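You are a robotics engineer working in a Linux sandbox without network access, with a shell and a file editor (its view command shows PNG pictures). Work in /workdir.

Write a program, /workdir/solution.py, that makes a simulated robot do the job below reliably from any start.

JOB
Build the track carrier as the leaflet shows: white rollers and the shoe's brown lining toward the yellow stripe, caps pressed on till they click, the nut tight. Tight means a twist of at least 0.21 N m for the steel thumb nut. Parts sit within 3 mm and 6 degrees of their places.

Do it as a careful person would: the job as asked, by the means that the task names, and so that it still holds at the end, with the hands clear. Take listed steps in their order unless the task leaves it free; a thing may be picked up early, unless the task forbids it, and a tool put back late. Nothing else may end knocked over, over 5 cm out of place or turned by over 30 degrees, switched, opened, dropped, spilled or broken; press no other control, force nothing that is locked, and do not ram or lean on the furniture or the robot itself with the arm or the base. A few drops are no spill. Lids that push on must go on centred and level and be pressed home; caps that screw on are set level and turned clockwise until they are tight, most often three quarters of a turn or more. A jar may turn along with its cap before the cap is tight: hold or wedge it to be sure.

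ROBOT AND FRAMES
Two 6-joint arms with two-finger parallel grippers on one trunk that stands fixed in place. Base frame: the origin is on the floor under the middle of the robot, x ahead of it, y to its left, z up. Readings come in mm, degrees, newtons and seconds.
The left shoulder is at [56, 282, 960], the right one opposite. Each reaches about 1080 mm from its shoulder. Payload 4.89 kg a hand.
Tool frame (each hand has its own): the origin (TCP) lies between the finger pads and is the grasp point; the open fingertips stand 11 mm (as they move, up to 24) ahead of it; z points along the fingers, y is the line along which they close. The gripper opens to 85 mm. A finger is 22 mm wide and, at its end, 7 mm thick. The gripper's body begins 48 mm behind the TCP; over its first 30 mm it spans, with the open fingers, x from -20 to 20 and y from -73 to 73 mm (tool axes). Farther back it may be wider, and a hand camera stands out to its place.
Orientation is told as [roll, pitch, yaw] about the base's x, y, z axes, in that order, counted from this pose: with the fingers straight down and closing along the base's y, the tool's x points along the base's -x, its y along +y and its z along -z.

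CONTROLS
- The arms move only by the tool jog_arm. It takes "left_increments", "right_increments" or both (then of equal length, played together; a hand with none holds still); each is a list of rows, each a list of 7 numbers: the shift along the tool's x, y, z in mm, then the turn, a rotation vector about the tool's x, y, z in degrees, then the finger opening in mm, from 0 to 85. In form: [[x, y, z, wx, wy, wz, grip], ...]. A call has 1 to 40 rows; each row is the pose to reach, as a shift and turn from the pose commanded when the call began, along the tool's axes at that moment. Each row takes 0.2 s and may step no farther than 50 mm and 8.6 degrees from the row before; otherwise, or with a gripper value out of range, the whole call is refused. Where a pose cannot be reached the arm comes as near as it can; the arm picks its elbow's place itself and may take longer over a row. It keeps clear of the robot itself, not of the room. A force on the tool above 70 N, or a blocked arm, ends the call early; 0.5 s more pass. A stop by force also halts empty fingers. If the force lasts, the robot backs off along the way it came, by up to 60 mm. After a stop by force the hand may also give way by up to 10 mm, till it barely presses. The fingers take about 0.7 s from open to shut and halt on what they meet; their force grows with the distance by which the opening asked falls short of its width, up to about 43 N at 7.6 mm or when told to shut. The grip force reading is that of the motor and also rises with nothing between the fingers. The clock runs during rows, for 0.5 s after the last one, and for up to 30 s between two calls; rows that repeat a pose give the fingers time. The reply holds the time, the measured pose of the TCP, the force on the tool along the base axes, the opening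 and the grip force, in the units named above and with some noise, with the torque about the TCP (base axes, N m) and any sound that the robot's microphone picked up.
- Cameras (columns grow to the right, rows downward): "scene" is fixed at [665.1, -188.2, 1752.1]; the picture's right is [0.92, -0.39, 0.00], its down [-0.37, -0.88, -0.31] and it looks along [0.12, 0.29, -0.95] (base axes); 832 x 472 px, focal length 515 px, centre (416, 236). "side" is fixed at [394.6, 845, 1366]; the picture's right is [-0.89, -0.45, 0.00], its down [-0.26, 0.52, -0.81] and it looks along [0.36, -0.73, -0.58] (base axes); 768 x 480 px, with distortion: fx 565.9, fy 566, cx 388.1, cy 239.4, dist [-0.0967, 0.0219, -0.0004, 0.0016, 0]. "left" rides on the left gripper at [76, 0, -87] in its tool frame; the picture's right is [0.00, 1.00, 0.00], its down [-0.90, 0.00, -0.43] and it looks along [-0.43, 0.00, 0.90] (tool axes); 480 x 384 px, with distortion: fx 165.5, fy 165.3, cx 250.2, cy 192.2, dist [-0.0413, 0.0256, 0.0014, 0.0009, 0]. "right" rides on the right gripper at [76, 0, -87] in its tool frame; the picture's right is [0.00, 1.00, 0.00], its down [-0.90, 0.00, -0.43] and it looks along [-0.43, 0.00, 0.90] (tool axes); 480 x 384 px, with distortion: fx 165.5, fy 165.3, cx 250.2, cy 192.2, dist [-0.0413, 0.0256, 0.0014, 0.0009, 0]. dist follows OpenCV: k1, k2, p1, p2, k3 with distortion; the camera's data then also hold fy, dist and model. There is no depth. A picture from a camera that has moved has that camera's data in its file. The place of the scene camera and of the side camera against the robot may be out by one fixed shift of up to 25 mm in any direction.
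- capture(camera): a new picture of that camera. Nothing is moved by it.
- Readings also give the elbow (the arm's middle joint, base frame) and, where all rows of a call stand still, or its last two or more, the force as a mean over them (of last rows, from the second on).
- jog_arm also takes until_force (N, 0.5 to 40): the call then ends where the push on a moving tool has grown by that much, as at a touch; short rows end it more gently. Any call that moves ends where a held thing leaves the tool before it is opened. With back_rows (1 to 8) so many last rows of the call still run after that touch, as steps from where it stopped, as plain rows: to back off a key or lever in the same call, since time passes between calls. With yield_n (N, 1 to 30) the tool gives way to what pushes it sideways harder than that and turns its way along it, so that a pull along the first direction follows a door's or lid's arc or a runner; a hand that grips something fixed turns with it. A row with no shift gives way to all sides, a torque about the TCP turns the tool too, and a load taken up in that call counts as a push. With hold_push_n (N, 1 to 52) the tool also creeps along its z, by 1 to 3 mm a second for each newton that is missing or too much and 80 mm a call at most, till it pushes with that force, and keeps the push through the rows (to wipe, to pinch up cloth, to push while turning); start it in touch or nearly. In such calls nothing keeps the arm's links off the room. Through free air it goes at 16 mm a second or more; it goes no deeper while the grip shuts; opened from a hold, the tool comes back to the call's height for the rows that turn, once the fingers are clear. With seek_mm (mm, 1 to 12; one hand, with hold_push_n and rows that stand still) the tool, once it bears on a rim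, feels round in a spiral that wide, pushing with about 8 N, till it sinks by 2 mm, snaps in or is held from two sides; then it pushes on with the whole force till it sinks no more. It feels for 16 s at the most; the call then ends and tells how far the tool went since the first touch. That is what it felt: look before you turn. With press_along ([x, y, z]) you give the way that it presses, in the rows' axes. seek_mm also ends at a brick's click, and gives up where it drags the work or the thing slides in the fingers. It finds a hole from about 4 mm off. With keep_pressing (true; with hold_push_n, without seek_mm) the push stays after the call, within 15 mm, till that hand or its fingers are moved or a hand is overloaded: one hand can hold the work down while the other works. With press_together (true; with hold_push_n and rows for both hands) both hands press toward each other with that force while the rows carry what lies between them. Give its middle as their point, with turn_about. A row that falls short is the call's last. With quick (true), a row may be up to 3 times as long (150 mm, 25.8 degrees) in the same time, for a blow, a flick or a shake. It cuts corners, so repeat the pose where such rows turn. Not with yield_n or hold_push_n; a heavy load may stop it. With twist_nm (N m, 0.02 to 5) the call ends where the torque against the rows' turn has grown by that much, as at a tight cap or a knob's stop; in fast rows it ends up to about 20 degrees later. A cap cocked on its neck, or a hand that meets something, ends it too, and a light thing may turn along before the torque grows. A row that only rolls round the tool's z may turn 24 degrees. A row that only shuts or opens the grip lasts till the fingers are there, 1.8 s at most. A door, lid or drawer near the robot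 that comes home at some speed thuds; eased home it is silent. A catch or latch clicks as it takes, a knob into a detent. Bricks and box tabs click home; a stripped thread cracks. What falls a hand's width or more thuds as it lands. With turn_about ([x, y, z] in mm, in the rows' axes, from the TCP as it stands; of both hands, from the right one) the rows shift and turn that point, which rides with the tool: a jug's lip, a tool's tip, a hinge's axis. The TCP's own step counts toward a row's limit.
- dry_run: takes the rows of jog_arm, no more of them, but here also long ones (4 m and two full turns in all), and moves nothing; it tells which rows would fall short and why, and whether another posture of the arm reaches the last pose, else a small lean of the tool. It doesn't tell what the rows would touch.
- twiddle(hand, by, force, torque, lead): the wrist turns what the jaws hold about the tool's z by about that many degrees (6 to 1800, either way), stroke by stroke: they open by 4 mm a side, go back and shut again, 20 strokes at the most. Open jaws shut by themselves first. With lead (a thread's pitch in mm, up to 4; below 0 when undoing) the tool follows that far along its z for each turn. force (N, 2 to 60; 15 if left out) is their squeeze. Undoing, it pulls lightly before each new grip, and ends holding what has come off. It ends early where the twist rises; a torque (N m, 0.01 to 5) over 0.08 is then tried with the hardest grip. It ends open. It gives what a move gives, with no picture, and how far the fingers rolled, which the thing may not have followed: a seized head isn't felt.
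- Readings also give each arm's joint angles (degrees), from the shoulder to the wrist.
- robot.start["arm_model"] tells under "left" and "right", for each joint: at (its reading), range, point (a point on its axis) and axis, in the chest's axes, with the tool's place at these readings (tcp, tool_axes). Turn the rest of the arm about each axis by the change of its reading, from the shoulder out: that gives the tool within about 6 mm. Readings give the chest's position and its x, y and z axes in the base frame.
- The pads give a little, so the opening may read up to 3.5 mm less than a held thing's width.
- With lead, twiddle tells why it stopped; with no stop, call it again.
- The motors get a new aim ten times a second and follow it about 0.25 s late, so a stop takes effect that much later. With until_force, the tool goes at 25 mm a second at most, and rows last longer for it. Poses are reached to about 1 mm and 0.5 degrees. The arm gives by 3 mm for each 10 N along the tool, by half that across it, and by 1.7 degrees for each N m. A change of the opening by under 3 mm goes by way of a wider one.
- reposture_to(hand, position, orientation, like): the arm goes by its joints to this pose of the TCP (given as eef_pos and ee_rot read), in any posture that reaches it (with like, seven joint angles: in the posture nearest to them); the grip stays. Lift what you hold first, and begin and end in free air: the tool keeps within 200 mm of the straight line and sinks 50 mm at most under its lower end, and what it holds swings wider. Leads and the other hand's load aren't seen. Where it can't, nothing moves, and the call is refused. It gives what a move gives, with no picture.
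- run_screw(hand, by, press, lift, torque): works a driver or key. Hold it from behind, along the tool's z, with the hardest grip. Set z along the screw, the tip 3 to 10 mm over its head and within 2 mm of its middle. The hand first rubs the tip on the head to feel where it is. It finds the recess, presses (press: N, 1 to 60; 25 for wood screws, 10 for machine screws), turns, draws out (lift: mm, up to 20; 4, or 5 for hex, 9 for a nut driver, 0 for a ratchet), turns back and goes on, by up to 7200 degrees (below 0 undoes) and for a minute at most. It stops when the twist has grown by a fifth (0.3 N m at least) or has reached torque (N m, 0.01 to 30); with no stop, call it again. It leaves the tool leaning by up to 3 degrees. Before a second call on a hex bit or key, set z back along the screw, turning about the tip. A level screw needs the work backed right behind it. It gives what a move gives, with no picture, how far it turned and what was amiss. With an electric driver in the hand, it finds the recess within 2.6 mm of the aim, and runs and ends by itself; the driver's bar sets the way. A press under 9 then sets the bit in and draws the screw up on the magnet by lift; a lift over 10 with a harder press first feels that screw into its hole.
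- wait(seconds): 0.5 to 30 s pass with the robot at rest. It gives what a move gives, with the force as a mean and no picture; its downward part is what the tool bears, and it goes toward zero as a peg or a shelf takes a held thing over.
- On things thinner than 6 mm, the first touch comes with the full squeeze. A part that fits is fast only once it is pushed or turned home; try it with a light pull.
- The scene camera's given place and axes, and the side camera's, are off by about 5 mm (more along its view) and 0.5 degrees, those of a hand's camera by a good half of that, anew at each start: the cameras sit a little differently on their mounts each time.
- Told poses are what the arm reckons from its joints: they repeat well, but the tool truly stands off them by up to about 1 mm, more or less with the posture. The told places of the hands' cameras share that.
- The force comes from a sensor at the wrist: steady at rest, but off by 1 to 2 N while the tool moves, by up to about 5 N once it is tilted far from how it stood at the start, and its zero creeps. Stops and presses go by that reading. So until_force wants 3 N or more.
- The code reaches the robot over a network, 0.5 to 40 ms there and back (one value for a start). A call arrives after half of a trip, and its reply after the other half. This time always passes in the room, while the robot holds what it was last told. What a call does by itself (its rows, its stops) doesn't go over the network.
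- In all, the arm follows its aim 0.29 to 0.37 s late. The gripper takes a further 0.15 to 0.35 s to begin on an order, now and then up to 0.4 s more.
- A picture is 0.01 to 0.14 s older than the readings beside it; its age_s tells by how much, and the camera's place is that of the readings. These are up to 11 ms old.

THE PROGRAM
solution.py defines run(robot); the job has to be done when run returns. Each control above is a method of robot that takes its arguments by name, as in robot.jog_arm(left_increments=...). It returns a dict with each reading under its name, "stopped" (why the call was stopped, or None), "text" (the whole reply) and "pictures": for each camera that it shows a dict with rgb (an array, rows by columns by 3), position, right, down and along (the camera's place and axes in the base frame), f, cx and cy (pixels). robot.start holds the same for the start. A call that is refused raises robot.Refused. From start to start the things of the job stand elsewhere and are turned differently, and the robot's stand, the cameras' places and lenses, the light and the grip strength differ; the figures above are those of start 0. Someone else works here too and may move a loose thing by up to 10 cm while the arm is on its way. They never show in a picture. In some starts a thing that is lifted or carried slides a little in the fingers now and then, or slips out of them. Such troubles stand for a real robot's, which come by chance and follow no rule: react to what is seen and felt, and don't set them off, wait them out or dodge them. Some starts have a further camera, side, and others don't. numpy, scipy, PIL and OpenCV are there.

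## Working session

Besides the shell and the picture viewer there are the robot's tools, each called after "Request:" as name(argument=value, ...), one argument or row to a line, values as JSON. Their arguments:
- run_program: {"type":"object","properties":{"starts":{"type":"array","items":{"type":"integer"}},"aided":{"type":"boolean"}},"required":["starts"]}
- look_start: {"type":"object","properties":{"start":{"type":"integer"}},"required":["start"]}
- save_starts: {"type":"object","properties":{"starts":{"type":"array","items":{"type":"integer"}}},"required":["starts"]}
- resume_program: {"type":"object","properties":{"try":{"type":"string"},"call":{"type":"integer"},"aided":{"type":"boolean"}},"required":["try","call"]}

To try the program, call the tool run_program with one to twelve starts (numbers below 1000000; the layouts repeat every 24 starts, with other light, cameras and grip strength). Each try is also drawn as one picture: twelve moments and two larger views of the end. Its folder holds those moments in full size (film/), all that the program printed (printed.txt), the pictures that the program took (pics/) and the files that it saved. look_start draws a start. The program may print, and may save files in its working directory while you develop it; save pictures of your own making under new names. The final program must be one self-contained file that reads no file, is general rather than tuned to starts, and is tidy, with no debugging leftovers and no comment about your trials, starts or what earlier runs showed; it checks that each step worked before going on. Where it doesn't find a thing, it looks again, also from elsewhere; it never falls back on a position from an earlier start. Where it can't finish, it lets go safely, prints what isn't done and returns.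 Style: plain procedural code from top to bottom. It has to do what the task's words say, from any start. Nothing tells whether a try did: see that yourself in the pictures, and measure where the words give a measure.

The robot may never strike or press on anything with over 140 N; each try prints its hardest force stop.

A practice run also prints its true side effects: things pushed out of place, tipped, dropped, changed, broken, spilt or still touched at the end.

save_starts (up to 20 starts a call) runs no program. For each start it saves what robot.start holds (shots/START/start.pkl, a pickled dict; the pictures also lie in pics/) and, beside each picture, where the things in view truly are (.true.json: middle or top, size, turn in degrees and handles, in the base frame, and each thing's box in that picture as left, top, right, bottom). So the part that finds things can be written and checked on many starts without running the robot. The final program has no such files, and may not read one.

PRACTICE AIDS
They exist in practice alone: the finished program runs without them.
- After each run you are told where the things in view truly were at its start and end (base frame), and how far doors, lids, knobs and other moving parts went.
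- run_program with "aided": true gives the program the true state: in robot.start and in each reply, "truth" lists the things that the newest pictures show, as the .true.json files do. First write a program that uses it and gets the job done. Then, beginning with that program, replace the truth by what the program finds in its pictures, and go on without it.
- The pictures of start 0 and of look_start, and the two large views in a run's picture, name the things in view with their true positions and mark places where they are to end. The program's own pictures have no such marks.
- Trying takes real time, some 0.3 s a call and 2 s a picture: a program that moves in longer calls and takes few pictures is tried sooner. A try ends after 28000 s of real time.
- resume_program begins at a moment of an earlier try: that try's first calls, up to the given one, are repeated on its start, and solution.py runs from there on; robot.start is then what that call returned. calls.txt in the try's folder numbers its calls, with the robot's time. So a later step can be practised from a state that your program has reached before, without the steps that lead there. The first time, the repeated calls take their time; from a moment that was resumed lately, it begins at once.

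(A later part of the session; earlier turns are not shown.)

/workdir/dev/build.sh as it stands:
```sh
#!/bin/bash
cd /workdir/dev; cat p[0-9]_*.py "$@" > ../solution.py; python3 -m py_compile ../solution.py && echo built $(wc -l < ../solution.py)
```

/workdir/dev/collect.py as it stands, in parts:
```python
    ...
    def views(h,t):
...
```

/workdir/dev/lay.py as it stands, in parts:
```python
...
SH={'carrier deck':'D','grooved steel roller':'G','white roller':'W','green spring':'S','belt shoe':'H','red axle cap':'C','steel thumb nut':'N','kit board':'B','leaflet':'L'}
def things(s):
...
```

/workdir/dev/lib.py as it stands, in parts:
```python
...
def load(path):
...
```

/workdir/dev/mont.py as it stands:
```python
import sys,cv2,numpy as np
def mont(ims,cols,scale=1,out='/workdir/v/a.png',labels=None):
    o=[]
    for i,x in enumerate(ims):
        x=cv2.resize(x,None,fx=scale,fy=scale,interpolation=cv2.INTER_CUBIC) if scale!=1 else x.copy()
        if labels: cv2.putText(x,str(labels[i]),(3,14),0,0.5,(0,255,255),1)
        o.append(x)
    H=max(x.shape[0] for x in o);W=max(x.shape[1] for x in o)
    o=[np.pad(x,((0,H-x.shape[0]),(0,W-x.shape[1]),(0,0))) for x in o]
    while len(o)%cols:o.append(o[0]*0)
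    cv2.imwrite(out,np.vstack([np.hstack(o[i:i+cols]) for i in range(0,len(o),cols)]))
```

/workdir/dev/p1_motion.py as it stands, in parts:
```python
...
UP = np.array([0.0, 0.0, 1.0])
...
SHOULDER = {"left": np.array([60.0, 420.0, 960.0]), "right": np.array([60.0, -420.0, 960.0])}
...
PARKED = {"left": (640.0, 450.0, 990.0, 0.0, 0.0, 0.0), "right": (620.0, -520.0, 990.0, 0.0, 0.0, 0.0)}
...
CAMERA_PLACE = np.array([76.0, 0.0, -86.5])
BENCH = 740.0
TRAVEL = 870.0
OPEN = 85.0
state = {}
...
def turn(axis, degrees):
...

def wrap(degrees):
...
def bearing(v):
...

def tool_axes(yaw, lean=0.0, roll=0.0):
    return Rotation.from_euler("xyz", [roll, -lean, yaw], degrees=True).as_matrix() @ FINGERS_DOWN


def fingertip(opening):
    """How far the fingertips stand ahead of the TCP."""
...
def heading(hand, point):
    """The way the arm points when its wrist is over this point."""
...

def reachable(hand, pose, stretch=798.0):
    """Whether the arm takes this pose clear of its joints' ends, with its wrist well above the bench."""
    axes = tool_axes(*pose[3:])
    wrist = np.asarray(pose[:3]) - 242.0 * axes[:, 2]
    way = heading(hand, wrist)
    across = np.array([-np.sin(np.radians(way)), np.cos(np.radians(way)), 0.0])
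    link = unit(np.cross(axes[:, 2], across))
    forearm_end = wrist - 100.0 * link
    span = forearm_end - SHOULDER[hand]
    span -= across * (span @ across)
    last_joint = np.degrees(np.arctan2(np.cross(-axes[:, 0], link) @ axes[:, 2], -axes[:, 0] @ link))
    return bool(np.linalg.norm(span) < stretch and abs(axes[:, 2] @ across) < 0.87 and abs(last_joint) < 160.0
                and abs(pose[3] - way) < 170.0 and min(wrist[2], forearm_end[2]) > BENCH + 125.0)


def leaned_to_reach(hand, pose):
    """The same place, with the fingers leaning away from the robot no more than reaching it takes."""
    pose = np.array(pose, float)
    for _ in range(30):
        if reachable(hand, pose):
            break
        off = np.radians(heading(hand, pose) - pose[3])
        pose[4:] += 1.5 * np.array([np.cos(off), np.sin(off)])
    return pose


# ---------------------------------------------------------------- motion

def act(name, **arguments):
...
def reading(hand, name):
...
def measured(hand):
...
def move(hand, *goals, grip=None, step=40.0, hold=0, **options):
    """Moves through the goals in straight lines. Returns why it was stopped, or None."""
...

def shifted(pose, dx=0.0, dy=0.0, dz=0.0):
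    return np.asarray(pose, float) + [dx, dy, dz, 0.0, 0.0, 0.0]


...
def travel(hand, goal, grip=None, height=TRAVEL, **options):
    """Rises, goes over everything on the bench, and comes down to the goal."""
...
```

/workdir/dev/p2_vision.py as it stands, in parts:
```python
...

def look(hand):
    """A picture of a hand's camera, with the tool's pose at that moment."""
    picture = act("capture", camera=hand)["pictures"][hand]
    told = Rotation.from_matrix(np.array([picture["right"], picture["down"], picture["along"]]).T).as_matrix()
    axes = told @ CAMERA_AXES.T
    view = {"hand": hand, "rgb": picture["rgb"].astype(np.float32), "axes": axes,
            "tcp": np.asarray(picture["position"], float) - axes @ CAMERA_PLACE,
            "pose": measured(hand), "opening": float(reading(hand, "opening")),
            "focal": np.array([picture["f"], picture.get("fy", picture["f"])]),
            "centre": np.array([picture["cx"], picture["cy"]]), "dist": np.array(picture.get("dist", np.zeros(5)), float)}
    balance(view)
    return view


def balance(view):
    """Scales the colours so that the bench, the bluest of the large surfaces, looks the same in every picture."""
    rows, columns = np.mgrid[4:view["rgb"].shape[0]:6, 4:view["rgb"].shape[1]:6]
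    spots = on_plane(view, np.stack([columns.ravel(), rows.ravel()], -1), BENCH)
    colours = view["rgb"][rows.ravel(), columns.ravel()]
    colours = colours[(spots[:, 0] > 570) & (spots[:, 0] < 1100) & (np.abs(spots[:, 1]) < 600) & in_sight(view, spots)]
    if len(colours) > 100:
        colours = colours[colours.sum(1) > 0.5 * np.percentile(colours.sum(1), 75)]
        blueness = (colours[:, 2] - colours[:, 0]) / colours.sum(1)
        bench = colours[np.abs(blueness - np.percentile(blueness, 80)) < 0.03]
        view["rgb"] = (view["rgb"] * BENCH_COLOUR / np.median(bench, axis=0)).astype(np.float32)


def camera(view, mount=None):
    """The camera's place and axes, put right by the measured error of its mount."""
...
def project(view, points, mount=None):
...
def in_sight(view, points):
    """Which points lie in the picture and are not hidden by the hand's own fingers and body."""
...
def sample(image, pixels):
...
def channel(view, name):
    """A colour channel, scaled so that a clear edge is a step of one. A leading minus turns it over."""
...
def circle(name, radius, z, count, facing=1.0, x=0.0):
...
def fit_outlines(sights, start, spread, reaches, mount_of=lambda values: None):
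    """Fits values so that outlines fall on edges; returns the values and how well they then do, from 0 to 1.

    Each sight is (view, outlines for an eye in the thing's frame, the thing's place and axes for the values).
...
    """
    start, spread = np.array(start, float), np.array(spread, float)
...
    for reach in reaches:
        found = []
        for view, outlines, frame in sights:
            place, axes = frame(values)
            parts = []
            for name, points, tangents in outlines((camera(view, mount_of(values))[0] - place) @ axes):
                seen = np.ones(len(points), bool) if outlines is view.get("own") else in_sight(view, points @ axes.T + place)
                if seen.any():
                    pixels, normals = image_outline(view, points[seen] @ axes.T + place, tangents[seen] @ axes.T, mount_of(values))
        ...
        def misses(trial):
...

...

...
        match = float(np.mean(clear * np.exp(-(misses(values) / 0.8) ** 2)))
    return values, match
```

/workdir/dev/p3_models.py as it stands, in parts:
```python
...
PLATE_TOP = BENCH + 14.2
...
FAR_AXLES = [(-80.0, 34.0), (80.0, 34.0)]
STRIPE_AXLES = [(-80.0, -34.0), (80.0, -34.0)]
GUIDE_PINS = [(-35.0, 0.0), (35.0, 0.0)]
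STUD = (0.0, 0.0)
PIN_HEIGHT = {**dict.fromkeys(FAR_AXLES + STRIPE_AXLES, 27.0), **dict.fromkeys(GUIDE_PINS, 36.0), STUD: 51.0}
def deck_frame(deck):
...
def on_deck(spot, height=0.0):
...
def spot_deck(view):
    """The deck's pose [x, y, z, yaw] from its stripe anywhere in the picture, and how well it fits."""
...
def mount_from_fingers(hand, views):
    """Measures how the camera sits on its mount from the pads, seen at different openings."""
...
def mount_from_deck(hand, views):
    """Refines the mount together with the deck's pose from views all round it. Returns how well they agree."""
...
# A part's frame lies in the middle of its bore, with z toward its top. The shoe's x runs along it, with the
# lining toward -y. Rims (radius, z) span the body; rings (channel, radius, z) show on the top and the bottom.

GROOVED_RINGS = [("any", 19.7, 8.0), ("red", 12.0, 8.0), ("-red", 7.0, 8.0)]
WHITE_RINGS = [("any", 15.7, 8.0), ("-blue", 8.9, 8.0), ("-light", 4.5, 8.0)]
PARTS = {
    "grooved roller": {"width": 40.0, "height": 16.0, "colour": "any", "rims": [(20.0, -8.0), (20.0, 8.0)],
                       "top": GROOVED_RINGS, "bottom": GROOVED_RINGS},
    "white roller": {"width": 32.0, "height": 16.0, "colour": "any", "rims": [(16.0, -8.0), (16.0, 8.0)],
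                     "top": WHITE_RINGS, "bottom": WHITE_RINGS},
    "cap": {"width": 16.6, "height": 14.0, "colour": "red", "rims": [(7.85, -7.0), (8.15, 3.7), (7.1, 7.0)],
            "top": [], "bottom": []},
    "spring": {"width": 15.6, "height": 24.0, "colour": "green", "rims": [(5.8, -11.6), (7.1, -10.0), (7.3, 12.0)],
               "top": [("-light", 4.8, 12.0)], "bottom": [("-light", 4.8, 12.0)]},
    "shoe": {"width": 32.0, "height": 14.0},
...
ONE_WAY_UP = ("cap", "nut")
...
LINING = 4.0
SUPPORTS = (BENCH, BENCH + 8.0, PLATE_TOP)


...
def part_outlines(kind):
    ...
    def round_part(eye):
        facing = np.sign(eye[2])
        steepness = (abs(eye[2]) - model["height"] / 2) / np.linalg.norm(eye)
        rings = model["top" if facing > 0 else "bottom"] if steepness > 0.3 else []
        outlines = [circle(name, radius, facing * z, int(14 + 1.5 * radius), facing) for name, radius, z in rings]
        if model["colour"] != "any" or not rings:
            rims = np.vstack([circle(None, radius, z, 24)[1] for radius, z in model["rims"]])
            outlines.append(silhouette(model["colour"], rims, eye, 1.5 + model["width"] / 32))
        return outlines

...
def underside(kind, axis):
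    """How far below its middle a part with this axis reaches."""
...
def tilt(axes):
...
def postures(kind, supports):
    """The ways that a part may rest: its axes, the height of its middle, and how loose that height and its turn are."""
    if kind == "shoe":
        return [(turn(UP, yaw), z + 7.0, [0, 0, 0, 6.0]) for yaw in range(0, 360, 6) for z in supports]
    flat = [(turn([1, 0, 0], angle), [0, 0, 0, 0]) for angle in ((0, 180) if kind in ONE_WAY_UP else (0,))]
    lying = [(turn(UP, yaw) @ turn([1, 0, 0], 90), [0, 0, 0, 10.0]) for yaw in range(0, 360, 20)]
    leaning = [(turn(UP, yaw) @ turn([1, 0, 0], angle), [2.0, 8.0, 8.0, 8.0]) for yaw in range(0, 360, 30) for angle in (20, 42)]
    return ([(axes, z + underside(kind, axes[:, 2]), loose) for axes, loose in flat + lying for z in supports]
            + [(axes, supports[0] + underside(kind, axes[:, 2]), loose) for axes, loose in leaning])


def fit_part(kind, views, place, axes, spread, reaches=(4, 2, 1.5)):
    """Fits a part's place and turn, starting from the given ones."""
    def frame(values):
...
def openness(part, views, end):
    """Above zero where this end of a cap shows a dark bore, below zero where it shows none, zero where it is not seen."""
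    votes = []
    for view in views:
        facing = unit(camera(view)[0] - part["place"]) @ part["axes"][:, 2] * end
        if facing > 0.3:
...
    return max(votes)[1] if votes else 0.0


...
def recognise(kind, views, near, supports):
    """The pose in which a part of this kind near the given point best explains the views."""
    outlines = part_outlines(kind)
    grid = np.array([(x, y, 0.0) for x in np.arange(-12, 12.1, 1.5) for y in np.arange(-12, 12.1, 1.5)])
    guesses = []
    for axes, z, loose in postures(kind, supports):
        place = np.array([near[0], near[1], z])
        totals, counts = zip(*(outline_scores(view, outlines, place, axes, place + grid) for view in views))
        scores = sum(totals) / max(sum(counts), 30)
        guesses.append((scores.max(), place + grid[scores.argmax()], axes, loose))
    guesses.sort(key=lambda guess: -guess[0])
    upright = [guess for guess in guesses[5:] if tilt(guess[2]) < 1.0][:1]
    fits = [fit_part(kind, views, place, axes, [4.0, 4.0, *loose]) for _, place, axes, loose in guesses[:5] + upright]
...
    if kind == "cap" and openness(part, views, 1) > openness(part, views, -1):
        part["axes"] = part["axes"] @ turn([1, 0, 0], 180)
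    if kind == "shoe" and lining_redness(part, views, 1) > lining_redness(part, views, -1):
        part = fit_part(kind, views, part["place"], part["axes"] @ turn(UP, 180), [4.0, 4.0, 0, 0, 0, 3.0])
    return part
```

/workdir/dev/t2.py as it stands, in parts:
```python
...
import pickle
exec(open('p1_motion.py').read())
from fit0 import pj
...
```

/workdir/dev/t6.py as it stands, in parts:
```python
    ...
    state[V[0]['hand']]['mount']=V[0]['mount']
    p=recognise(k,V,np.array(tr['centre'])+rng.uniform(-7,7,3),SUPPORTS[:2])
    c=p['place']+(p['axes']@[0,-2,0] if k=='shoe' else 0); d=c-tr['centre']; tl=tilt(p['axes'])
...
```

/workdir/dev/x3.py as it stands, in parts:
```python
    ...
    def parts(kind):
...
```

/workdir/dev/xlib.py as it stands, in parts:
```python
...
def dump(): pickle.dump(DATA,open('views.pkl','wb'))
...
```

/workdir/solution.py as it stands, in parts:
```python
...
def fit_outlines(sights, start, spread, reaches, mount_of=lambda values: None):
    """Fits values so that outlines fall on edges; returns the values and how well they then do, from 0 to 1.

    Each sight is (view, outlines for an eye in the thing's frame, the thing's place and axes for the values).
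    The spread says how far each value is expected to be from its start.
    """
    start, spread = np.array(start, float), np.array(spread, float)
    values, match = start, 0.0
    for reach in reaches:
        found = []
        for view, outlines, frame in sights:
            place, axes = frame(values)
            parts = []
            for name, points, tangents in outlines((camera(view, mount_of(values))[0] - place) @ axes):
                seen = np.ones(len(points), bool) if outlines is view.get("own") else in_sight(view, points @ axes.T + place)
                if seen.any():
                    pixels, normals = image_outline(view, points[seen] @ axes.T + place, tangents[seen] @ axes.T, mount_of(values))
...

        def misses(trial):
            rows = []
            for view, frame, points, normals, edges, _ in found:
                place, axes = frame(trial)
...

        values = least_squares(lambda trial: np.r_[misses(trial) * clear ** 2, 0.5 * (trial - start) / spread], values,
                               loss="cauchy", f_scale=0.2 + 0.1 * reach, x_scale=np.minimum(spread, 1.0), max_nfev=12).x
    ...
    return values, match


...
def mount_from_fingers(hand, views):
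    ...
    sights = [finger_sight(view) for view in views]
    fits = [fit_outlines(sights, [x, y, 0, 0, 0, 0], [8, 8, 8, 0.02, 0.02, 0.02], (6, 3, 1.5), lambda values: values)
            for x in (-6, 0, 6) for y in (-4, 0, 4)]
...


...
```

```bash
cd /workdir/dev; python3 - <<'EOF'
s=open('p2_vision.py').read()
old=s[s.index("        values = least_squares("):s.index("        match = float(np.mean(clear")]
s=s.replace(old,'''        def strain(change):
            trial = start.copy()
            trial[free] += change
            softness = 0.2 + 0.1 * reach
            weighted = misses(trial) * clear ** 2
            return np.r_[np.sign(weighted) * softness * np.sqrt(np.log1p((weighted / softness) ** 2)), 0.5 * change / spread[free]]

        values[free] = start[free] + least_squares(strain, (values - start)[free], x_scale="jac", max_nfev=15).x
''')
s=s.replace("    values, match = start, 0.0\n","    values, free, match = start.copy(), spread > 0, 0.0\n")
s=s.replace("The spread says how far each value is expected to be from its start.","The spread says how far each value is expected to be from its start; zero fixes it.")
open('p2_vision.py','w').write(s)
s=open('p3_models.py').read()
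s=s.replace("0.01","0").replace("0.05","0").replace("0.02, 0.02, 0.02","0, 0, 0")
s=s.replace('''if kind == "nut" else (0,))]''','''if kind in ONE_WAY_UP else (0,))]''')
old=s[s.index("            bore, wall = (sample"):s.index("    return max(votes)")]
s=s.replace(old,'''            face = np.vstack([circle(None, radius, 6.5 * end, 6 * radius)[1] for radius in (1, 3, 5)])
            light = sample(channel(view, "light"), project(view, part["place"] + face @ part["axes"].T))
            votes.append((facing, 0.78 - light.min() / max(np.percentile(light, 70), 0.1)))
''')
old=s[s.index("    part = max(fits, key"):s.index('    if kind == "cap" and openness')]
s=s.replace(old,'''    part = max(fits, key=lambda fit: fit["match"] + np.interp(tilt(fit["axes"]), *LIKELY_TILTS))
''')
s=s.replace("LINING = 4.0\n","LIKELY_TILTS = ([0, 0.1, 11, 13, 70, 89.9, 90, 90.1, 179.9, 180], [0.06, -1, -1, 0, 0, -0.1, 0.03, -1, -1, 0.05])\nLINING = 4.0\n")
open('p3_models.py','w').write(s)
EOF
cat > p4_finding.py <<'EOF'


# ---------------------------------------------------------------- the map of the bench

CELL = 2.5
MAP_CORNER = np.array([500.0, -500.0])
MAP = np.stack(np.meshgrid(np.arange(500.0, 1180.0, CELL), np.arange(-500.0, 760.0, CELL), indexing="ij"), -1)
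# What each part looks like from above: rings (colour, from radius, to radius, the share of the ring in that colour).
PATTERNS = {
    "grooved roller": [("orange", 8, 11, 1.0), ("orange", 0, 3, 0.0), ("orange", 16, 20, 0.0), ("plain", 15, 18, 1.0)],
    "white roller": [("white", 11, 14, 1.0), ("white", 0, 7, 0.0), ("plain", 0, 9, 1.0)],
    "cap": [("crimson", 0, 7, 1.0), ("crimson", 20, 24, 0.0)],
    "spring": [("green", 0, 8, 1.0), ("green", 24, 28, 0.0)],
    "shoe": [("black", 0, 12, 1.0), ("black", 38, 50, 0.2), ("black", 60, 68, 0.0)],
    "nut": [("grey", 6, 11, 1.0), ("grey", 19, 24, 0.0), ("grey", 19, 24, 0.0), ("white", 0, 11, 0.0)],
}


def cell_of(points):
    index = np.rint((np.asarray(points)[..., :2] - MAP_CORNER) / CELL).astype(int)
    return tuple(np.moveaxis(np.clip(index, 0, np.array(MAP.shape[:2]) - 1), -1, 0))


def from_above(view, z):
    """The colours of the picture laid onto the map at this height, and the cells that it shows well."""
    eye = camera(view)[0]
    seen = np.linalg.norm(MAP - eye[:2], axis=-1) < 1.35 * (eye[2] - z)
    points = np.column_stack([MAP[seen], np.full(seen.sum(), z)])
    pixels = np.zeros(MAP.shape)
    pixels[seen] = project(view, points)
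    seen[seen] = in_sight(view, points)
    rgb = sample(cv2.GaussianBlur(view["rgb"], (0, 0), 0.7), pixels)
    light = rgb.mean(-1)
    red, green, blue = np.moveaxis(rgb / (3 * light[..., None] + 1.0), -1, 0)
    neutral = (np.abs(blue - red - 0.01) < 0.055) & (np.abs(green - 0.333) < 0.025)
    return seen, {"bench": (np.abs(blue - red - 0.12) < 0.06) & (np.abs(green - 0.33) < 0.025) & (light > 55) & (light < 215),
                  "orange": (red > 0.46) & (green > 0.22) & (green < 0.295), "crimson": (red > 0.46) & (green < 0.22),
                  "green": (green > 0.39) & (red < 0.31), "plain": (red < 0.44) & (green < 0.39), "black": light < 58,
                  "white": neutral & (light > 158), "grey": neutral & (light > 50) & (light < 145)}


def note_ground(view):
    """Keeps count of how often in a row each cell has shown something other than bare bench."""
    seen, colours = from_above(view, BENCH)
    state["covered"][seen] = np.where(colours["bench"][seen], 0, state["covered"][seen] + 1)


def bare_bench():
    return ndimage.binary_opening(state["covered"] < 2, np.ones((2, 2)))


def behind_bench():
    """How far each cell lies beyond the foot of what stands at the back of the bench."""
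    open_bench = ndimage.binary_opening(bare_bench(), np.ones((5, 5)))
    last = np.where(open_bench, MAP[..., 0], MAP_CORNER[0]).max(0)
    return MAP[..., 0] - ndimage.grey_closing(np.maximum(last, 950.0), int(240 / CELL))


def likeness(kind, colours):
    """How much the surroundings of each cell look like a part of this kind, from 0 to 1."""
    score = np.ones(MAP.shape[:2], np.float32)
    for colour, inner, outer, share in PATTERNS[kind]:
        steps = np.arange(-int(outer / CELL), int(outer / CELL) + 1) * CELL
        distance = np.hypot(*np.meshgrid(steps, steps))
        ring = ((distance >= inner) & (distance <= outer)).astype(np.float32)
        found = cv2.filter2D(colours[colour].astype(np.float32), -1, ring / ring.sum())
        score *= np.clip(1.0 - np.abs(found - share) / np.where(found < share, share, 1.0 - share + 1e-6).clip(1e-6), 0, 1)
    return score


def spot_parts(views, kinds):
    """The places that look like parts in these views, the likeliest first."""
    maps = [from_above(view, BENCH + 15.0) for view in views]
    count = sum(ndimage.minimum_filter(seen, 9).astype(float) for seen, _ in maps)
    in_front = behind_bench() < 0.0
    found = []
    for kind in kinds:
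        total = sum(ndimage.maximum_filter(likeness(kind, colours) * seen, 5) * ndimage.minimum_filter(seen, 9)
                    for seen, colours in maps)
        score = ndimage.gaussian_filter(total / np.maximum(count, 1.0), 1.2)
        peaks = (score == ndimage.maximum_filter(score, 15 if kind != "shoe" else 41)) & (score > 0.15) & in_front
        found += [{"kind": kind, "place": np.array([*place, BENCH + 8.0]), "likeness": float(value)}
                  for place, value in zip(MAP[peaks], score[peaks])]
    return sorted(found, key=lambda thing: -thing["likeness"])
EOF
cat > t7.py <<'EOF'
exec(open('lib.py').read())
from lay import things,SH
M=pickle.load(open('mounts.pkl','rb'))
KN={'grooved steel roller':'grooved roller','white roller':'white roller','red axle cap':'cap','green spring':'spring','steel thumb nut':'nut','belt shoe':'shoe'}
ims=[]
for s in M:
    D=load(f'../runs/006_start{s}/views.pkl')
    for h in M[s]: state[h]['mount']=M[s][h]
    V=[v for t,v,_ in D if t[0]=='survey']; state['covered']=np.full(MAP.shape[:2],2); t0=time.time()
    for v in V: note_ground(v)
    F=spot_parts(V,list(PARTS)); T=[t for t in things(s%24) if t['name'] in KN]
    out=[]
    for k in PARTS:
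        o=[]; TT=[t for t in T if KN[t['name']]==k]
        for f in [f for f in F if f['kind']==k][:len(TT)+2]:
            d=min(np.linalg.norm(f['place'][:2]-t['centre'][:2]) for t in TT)
            o.append(f"{f['likeness']:.2f}"+(f"/{d:.0f}" if d<20 else f"X({f['place'][0]:.0f},{f['place'][1]:.0f})"))
        out.append(k[:2]+': '+' '.join(o))
    print(s,' | '.join(out),round(time.time()-t0,1))
    im=np.dstack([bare_bench()*200,(behind_bench()>0)*120,state['covered'].clip(0,4)*40]).astype(np.uint8); ims.append(im[::-1,::-1])
mont(ims,3)
EOF
python3 t6.py cap spring nut; python3 t7.py
```

```text
25 nut [945.0, 50.0, 752.0] tilt 45 46 [-0.21 -0.69 -0.77] 0.59 yaw -99.0 1 
28 cap [865.0, -131.0, 748.0] tilt 90 90 [-0.66 -1.35  0.15] 0.74 yaw 90.0 180 [-0.07, 0.0]
30 cap [851.0, -239.0, 747.0] tilt 180 180 [ 0.66 -1.68  0.  ] 0.62 yaw -117.0 -90 [0.0, 0.59]
39 cap [667.0, -82.0, 747.0] tilt 180 180 [-0.45 -0.03  0.  ] 0.58 yaw -86.0 -90 [0.0, 0.45]
43 spring [940.0, -215.0, 748.0] tilt 90 90 [-0.49  0.22 -0.7 ] 0.48 yaw -92.0 -3 
46 nut [686.0, -15.0, 751.0] tilt 41 40 [ 1.16  0.79 -0.85] 0.8 yaw 99.0 -179 
47 cap [866.0, -106.0, 747.0] tilt 180 180 [-0.12 -2.09  8.  ] 0.54 yaw -166.0 -90 [0.0, 0.55]
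cap 32 [-0.38 -0.58  0.25  0.77] [0.86 0.69 1.39 0.1 ] 0.48
spring 15 [-0.45 -0.16 -0.42  0.69] [0.71 0.61 0.07 0.07] 0.48
nut 8 [ 0.08 -0.37 -0.2   0.74] [0.69 0.72 0.35 0.09] 0.59
25.924532175064087
25 gr: 0.68/3 0.61/2 0.21X(848,-215) 0.18X(682,-38) | wh: 0.92/2 0.76/2 0.55X(1042,265) 0.46X(1035,350) | ca: 0.89/3 0.87/5 0.75/0 0.75/5 | sp: 0.92/1 0.52/10 0.32X(1062,550) 0.31X(902,2) | sh: 0.84/6 0.70X(742,735) 0.69X(1048,92) | nu: 0.54/4 0.50X(972,735) 0.49X(840,732) 0.9
27 gr: 0.61/1 0.42/10 0.25X(770,-160) 0.16X(930,-218) | wh: 0.73/1 0.63/4 0.44X(780,-168) 0.38X(1092,48) | ca: 0.97/2 0.87/2 0.81/2 0.77/2 | sp: 0.96/0 0.92/1 | sh: 0.88/8 0.79X(1052,-168) 0.66X(655,758) | nu: 0.82/3 0.52X(985,758) 0.40X(848,730) 0.9
28 gr: 0.76/1 0.68/0 0.22X(862,-130) 0.21X(850,-75) | wh: 0.82/3 0.77/2 0.59X(978,-168) 0.51X(1008,-65) | ca: 0.99/0 0.97/3 0.94/2 0.92/1 | sp: 0.94/0 0.92/1 | sh: 0.99/3 0.93X(862,740) 0.90X(732,745) | nu: 1.00/0 0.47X(1012,-80) 0.46X(998,-192) 0.9
30 gr: 0.88/2 0.78/1 0.24X(848,-240) 0.19X(798,-272) | wh: 0.95/2 0.81/1 0.53X(978,-2) 0.44X(1012,100) | ca: 0.99/1 0.98/1 0.95/4 0.92/1 | sp: 0.93/3 0.92/2 0.33X(1062,548) | sh: 0.97/5 0.81X(935,758) 0.81X(848,758) | nu: 1.00/1 0.45X(838,735) 0.38X(708,732) 0.9
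39 gr: 0.75/3 0.47/3 0.31X(850,-95) 0.24X(885,62) | wh: 0.93/3 0.86/1 0.73X(995,290) 0.70X(990,180) | ca: 0.99/1 0.97/4 0.96/4 0.95/2 | sp: 0.97/1 0.91/2 0.57X(1068,550) | sh: 0.99/1 0.74X(740,738) 0.65X(628,740) | nu: 0.71/6 0.53X(968,740) 0.49X(978,258) 0.9
43 gr: 0.83/1 0.73/2 0.17X(972,-78) 0.16X(642,-92) | wh: 0.95/3 0.89/3 0.56X(1062,292) 0.54X(792,-82) | ca: 0.98/5 0.93/4 0.93/5 0.92/1 | sp: 0.99/2 0.93/3 | sh: 0.96/8 0.87X(872,758) 0.76X(750,758) | nu: 0.72/7 0.42X(805,68) 0.41X(985,688) 0.9
46 gr: 0.53/2 0.39/3 0.24X(838,-132) 0.18X(690,-188) | wh: 0.91/2 0.90/2 0.50X(698,-20) 0.39X(1012,22) | ca: 0.98/1 0.97/7 0.95/4 0.90/2 | sp: 0.95/2 0.92/2 | sh: 0.96/5 0.63X(1052,-155) 0.61X(558,522) | nu: 0.89/3 0.52X(880,75) 0.40X(808,72) 0.9
47 gr: 0.60/2 0.53/4 0.31X(758,-218) 0.23X(865,-108) | wh: 0.92/1 0.83/2 0.66X(560,-455) 0.66X(768,-205) | ca: 0.95/2 0.93/1 0.91/4 0.85/2 | sp: 0.94/1 0.92/1 0.22X(1058,505) | sh: 0.98/4 0.62X(945,690) 0.53X(1048,-162) | nu: 0.57/2 0.42X(762,-212) 0.38X(855,215) 0.9
```

View /workdir/v/a.png

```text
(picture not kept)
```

```bash
cd /workdir/dev; python3 - <<'EOF'
s=open('p1_motion.py').read()
s=s.replace("stretch=798.0","stretch=805.0").replace("TRAVEL = 870.0","TRAVEL = 850.0")
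s=s.replace('''def tool_axes(yaw, lean=0.0, roll=0.0):''','''def level(yaw):
    return np.array([np.cos(np.radians(yaw)), np.sin(np.radians(yaw)), 0.0])


def tool_axes(yaw, lean=0.0, roll=0.0):''')
s=s.replace("    across = np.array([-np.sin(np.radians(way)), np.cos(np.radians(way)), 0.0])\n","    across = level(way + 90.0)\n")
old=s[s.index("def leaned_to_reach"):s.index("# ---------------------------------------------------------------- motion")]
s=s.replace(old,'''def shifted(pose, by):
    return np.asarray(pose, float) + [*by, 0.0, 0.0, 0.0]


def at_height(pose, z):
    return shifted(pose, (z - pose[2]) * UP)


def pulled_in(hand, pose):
    """The pose, moved toward the shoulder as far as reaching it takes."""
    inward = -level(bearing(pose[:3] - SHOULDER[hand]))
    poses = (shifted(pose, distance * inward) for distance in range(0, 300, 6))
    return next((nearer for nearer in poses if reachable(hand, nearer)), pose)


''')
s=s[:s.index("def shifted(pose, dx")]+'''def travel(hand, goal, grip=None):
    """Rises, goes over everything on the bench, and comes down to the goal. Returns why it was stopped, or None."""
    start, goal = state[hand]["pose"], np.array(goal, float)
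    first, last = (at_height(pose, max(pose[2], TRAVEL)) for pose in (start, goal))
    count = int(max(1, np.ceil(np.linalg.norm((last - first)[:3]) / 38), np.ceil(np.abs(last - first)[3:].sum() / 8.2)))
    way = [pulled_in(hand, first + (last - first) * share) for share in np.linspace(0.0, 1.0, count + 1)]
    return move(hand, *way, goal, grip=grip)


def rise(hand):
    pose = state[hand]["pose"]
    return move(hand, pulled_in(hand, at_height(pose, max(pose[2], TRAVEL))))


def park(hand):
    if np.abs(state[hand]["pose"] - PARKED[hand]).max() > 5.0:
        rise(hand)
        travel(hand, PARKED[hand], grip=OPEN)


def make_room_for(hand):
    park("right" if hand == "left" else "left")
'''
open('p1_motion.py','w').write(s)

s=open('p2_vision.py').read()
s=s.replace("def look(hand):","def picture_from(hand):")
open('p2_vision.py','w').write(s)

s=open('p3_models.py').read()
s=s.replace('''"rims": [(7.85, -7.0), (8.15, 3.7), (7.1, 7.0)],
            "top": [], "bottom": []},''','''"rims": [(8.3, -7.0), (8.15, 3.7), (7.1, 7.0)],
            "top": [], "bottom": [], "shade": 0.5},''')
s=s.replace('''"rims": [(5.8, -11.6), (7.1, -10.0), (7.3, 12.0)],
               "top": [("-light", 4.8, 12.0)], "bottom": [("-light", 4.8, 12.0)]},''','''"rims": [(7.2, -12.0), (7.6, 0.0), (7.2, 12.0)],
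               "top": [("-light", 4.8, 12.0)], "bottom": [("-light", 4.8, 12.0)], "shade": 1.4},''')
s=s.replace('''            rims = np.vstack([circle(None, radius, z, 24)[1] for radius, z in model["rims"]])
''','''            shade = model.get("shade", 0.0) * (steepness > 0.3)
            rims = np.vstack([circle(None, radius - shade * (z * facing < 0), z, 24)[1] for radius, z in model["rims"]])
''')
s=s.replace("show on the top and the bottom.\n","show on the top and the bottom.\n# The rim that lies in the part's own shade looks smaller than it is.\n")
s=s.replace("SUPPORTS = (BENCH, BENCH + 8.0, PLATE_TOP)\n","")
open('p3_models.py','w').write(s)

s=open('p4_finding.py').read()
old=s[s.index("def note_ground"):s.index("def likeness")]
s=s.replace(old,'''def look(hand):
    """Takes a picture, and keeps count of how often in a row each cell has shown something other than bare bench."""
    view = picture_from(hand)
    seen, colours = from_above(view, BENCH)
    state["covered"][seen] = np.where(colours["bench"][seen], 0, state["covered"][seen] + 1)
    return view


def bare_bench():
    return ndimage.binary_opening(state["covered"] < 2, np.ones((2, 2)))


def backdrop():
    """The cells taken up by what stands at the back of the bench, such as the leaflet."""
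    labels, _ = ndimage.label(ndimage.binary_opening(~bare_bench(), np.ones((6, 6))) & (MAP[..., 0] > 945.0))
    return np.isin(labels, labels[-4][labels[-4] > 0])


def work_area():
    """The cells of the bench, in front of what stands at its back."""
    cells = np.argwhere(ndimage.binary_opening(bare_bench(), np.ones((16, 16))))[:, ::-1].astype(np.int32)
    area = np.zeros(MAP.shape[:2], np.uint8)
    if len(cells):
        cv2.fillConvexPoly(area, cv2.convexHull(cells), 1)
    return ndimage.binary_erosion((area > 0) & ~backdrop(), iterations=3)


''')
s=s.replace("    in_front = behind_bench() < 0.0\n","    area = work_area()\n").replace("& in_front","& area")
s=s.replace("        score *= np.clip(1.0 - np.abs(found - share) / np.where(found < share, share, 1.0 - share + 1e-6).clip(1e-6), 0, 1)","        score *= np.minimum(found / share, 1.0) if share else 1.0 - found")
s=s.replace('''(colour, from radius, to radius, the share of the ring in that colour)''','''(colour, from radius, to radius, how much of the ring has that colour)''')
s+='''

# ---------------------------------------------------------------- room for the hand

SEAT = {"grooved roller": 2.8, "white roller": 2.8, "cap": 19.3, "spring": 0.0, "shoe": 24.0, "nut": 38.0}
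STEPS = ([("grooved roller", spot) for spot in FAR_AXLES] + [("white roller", spot) for spot in STRIPE_AXLES]
         + [("cap", spot) for spot in FAR_AXLES + STRIPE_AXLES] + [("spring", spot) for spot in GUIDE_PINS]
         + [("shoe", STUD), ("nut", STUD)])


def deck_cells():
    """The map's cells in the deck's frame."""
    place, axes = deck_frame(state["deck"])
    return (MAP - place[:2]) @ axes[:2, :2]


def heights(part=None, pin=None):
    """How high things stand on the map, leaving out a part or a pin: widened by a little, and by more."""
    covered = ~bare_bench()
    tops = BENCH + 8.0 * covered + np.minimum(ndimage.distance_transform_edt(backdrop()) * CELL * 1.5, 270.0) * (MAP[..., 0] < 1170)
    if part is not None:
        local = np.abs((MAP - part["place"][:2]) @ turn(UP, bearing(part["axes"][:, 0]))[:2, :2])
        own = ((local < [57.0, 23.0]).all(-1) if part["kind"] == "shoe"
               else np.linalg.norm(local, axis=-1) < np.hypot(PARTS[part["kind"]]["width"] / 2, 9.0) + 2.0)
        tops[own] = np.minimum(tops[own], foot(part))
    for thing in state["loose"]:
        if thing["likeness"] > 0.35 and (part is None or np.linalg.norm((thing["place"] - part["place"])[:2]) > 15.0):
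            radius = 58.0 if thing["kind"] == "shoe" else PARTS[thing["kind"]]["width"] / 2 + 3.0
            near = covered & (np.linalg.norm(MAP - thing["place"][:2], axis=-1) < radius) & (False if part is None else ~own)
            tops[near] = np.maximum(tops[near], BENCH + 8.0 + PARTS[thing["kind"]]["height"])
    if state["deck"] is not None:
        cells = deck_cells()
        blocks = [((np.abs(cells) < [107.5, 55.0]).all(-1), 0.0)]
        blocks += [(np.linalg.norm(cells - spot, axis=-1) < 6.0, height) for spot, height in PIN_HEIGHT.items() if spot != pin]
        blocks += [((np.abs(cells - [0.0, -2.0]) < [52.0, 16.0]).all(-1) if kind == "shoe"
                    else np.linalg.norm(cells - spot, axis=-1) < PARTS[kind]["width"] / 2, SEAT[kind] + PARTS[kind]["height"])
                   for kind, spot in state["done"]]
        for block, height in blocks:
            tops[block] = np.maximum(tops[block], PLATE_TOP + height)
    return [ndimage.maximum_filter(tops, size) for size in (3, 7)]


def foot(part):
    return part["place"][2] - underside(part["kind"], part["axes"][:, 2])


def hand_points(width, opening):
    """Points on the fingers as they close from this opening to this width, on the gripper's body and on its camera."""
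    fingers = [(x, side * (opening / 2 + out), fingertip(width) - back) for x in (-11, -4, 4, 11) for side in (-1, 1)
               for back, out in ((0, 1), (0, 7), (9, 11), (20, 17), (36, 30))]
    links = [(x, y, -48.0) for x in (-20, 20) for y in np.linspace(-73, 73, 15)]
    body = [(45 * np.cos(a), 45 * np.sin(a), z) for a in np.linspace(0, 2 * np.pi, 24) for z in (-78, -100, -125, -150, -180)]
    lens = [(x, y, z) for x, z in ((60, -66), (78, -72), (98, -84), (100, -110)) for y in (-24, -12, 0, 12, 24)]
    return np.array(fingers + links + body + lens, float)


def intrusions(pose, points, maps):
    """How deep the hand would stand in things, on each of the maps; below zero it is clear."""
    points = points @ tool_axes(*pose[3:]).T + pose[:3]
    return [float(np.max(tops[cell_of(points)] - points[:, 2])) for tops in maps]


# ---------------------------------------------------------------- looking round

SURVEY = {"right": [(720.0, -290.0), (900.0, -290.0), (880.0, -40.0), (720.0, -40.0)],
          "left": [(720.0, 470.0), (900.0, 470.0), (900.0, 200.0), (720.0, 200.0)]}


def view_of(hand, point, yaw, outward=0.0, sideways=0.0, lean=None, height=832.0, grip=None):
    """Takes a picture of a point along a ray that slopes outward and sideways by these angles."""
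    make_room_for(hand)
    for slope in range(0, 31, 5) if lean is None else [lean]:
        offset = tool_axes(yaw, slope) @ CAMERA_PLACE
        ray = np.tan(np.radians(max(outward, slope - 12.0))) * level(yaw) + np.tan(np.radians(sideways)) * level(yaw + 90) - UP
        pose = np.array([*(point - ray * (height + offset[2] - point[2]) - offset), yaw, slope, 0.0])
        if reachable(hand, pose):
            break
    pose, maps, points = pulled_in(hand, pose), heights(), hand_points(0.0, OPEN)
    while intrusions(pose, points, maps)[1] > -2.0 and pose[2] < 950.0:
        pose = pulled_in(hand, shifted(pose, 8.0 * UP))
    travel(hand, pose, grip)
    return look(hand)


def survey_pose(hand, x, y, yaw=0.0):
    poses = [np.array([x, y, 930.0, yaw, lean, 0.0]) for lean in range(0, 21, 2)]
    return next((pose for pose in poses if reachable(hand, pose)), pulled_in(hand, poses[-1]))


def measure_camera(hand):
    """Measures how the hand's camera sits, over another background if the pads do not show well."""
    make_room_for(hand)
    for x, y in SURVEY[hand]:
        views = []
        for opening in (30.0, OPEN):
            move(hand, survey_pose(hand, x, y), grip=opening, hold=4)
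            views.append(picture_from(hand))
        if mount_from_fingers(hand, views) > 0.45:
            return


def survey():
    """Looks over the whole bench, each time from other places, and notes the deck and what may be parts."""
    dx, dy, yaw = [(0, 0, 0), (-30, 60, 20), (10, -60, -20)][state["surveys"] % 3]
    state["surveys"] += 1
    views = []
    for hand in ("right", "left"):
        make_room_for(hand)
        for x, y in SURVEY[hand]:
            travel(hand, survey_pose(hand, x + dx, y + dy, yaw), grip=OPEN)
            views.append(look(hand))
    deck, match = max((spot_deck(view) for view in views), key=lambda found: found[1])
    if match > 0.4:
        state["deck"] = deck
    state["loose"] = off_the_deck(spot_parts(views, list(PARTS)))
    return match > 0.4


def off_the_deck(things):
    """Marks down the things that may just be the deck's own pins, or parts that are on them already."""
    for thing in things if state["deck"] is not None else []:
        taken = [spot for kind, spot in state["done"] if kind == thing["kind"]] + list(PIN_HEIGHT) * (thing["kind"] == "nut")
        if any(np.linalg.norm((on_deck(spot) - thing["place"])[:2]) < 32.0 for spot in taken):
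            thing["likeness"] *= 0.33
    return things


def measure_deck():
    """Looks at the deck from all round, which gives its pose and the left camera's exact place."""
    middle = on_deck(STUD)
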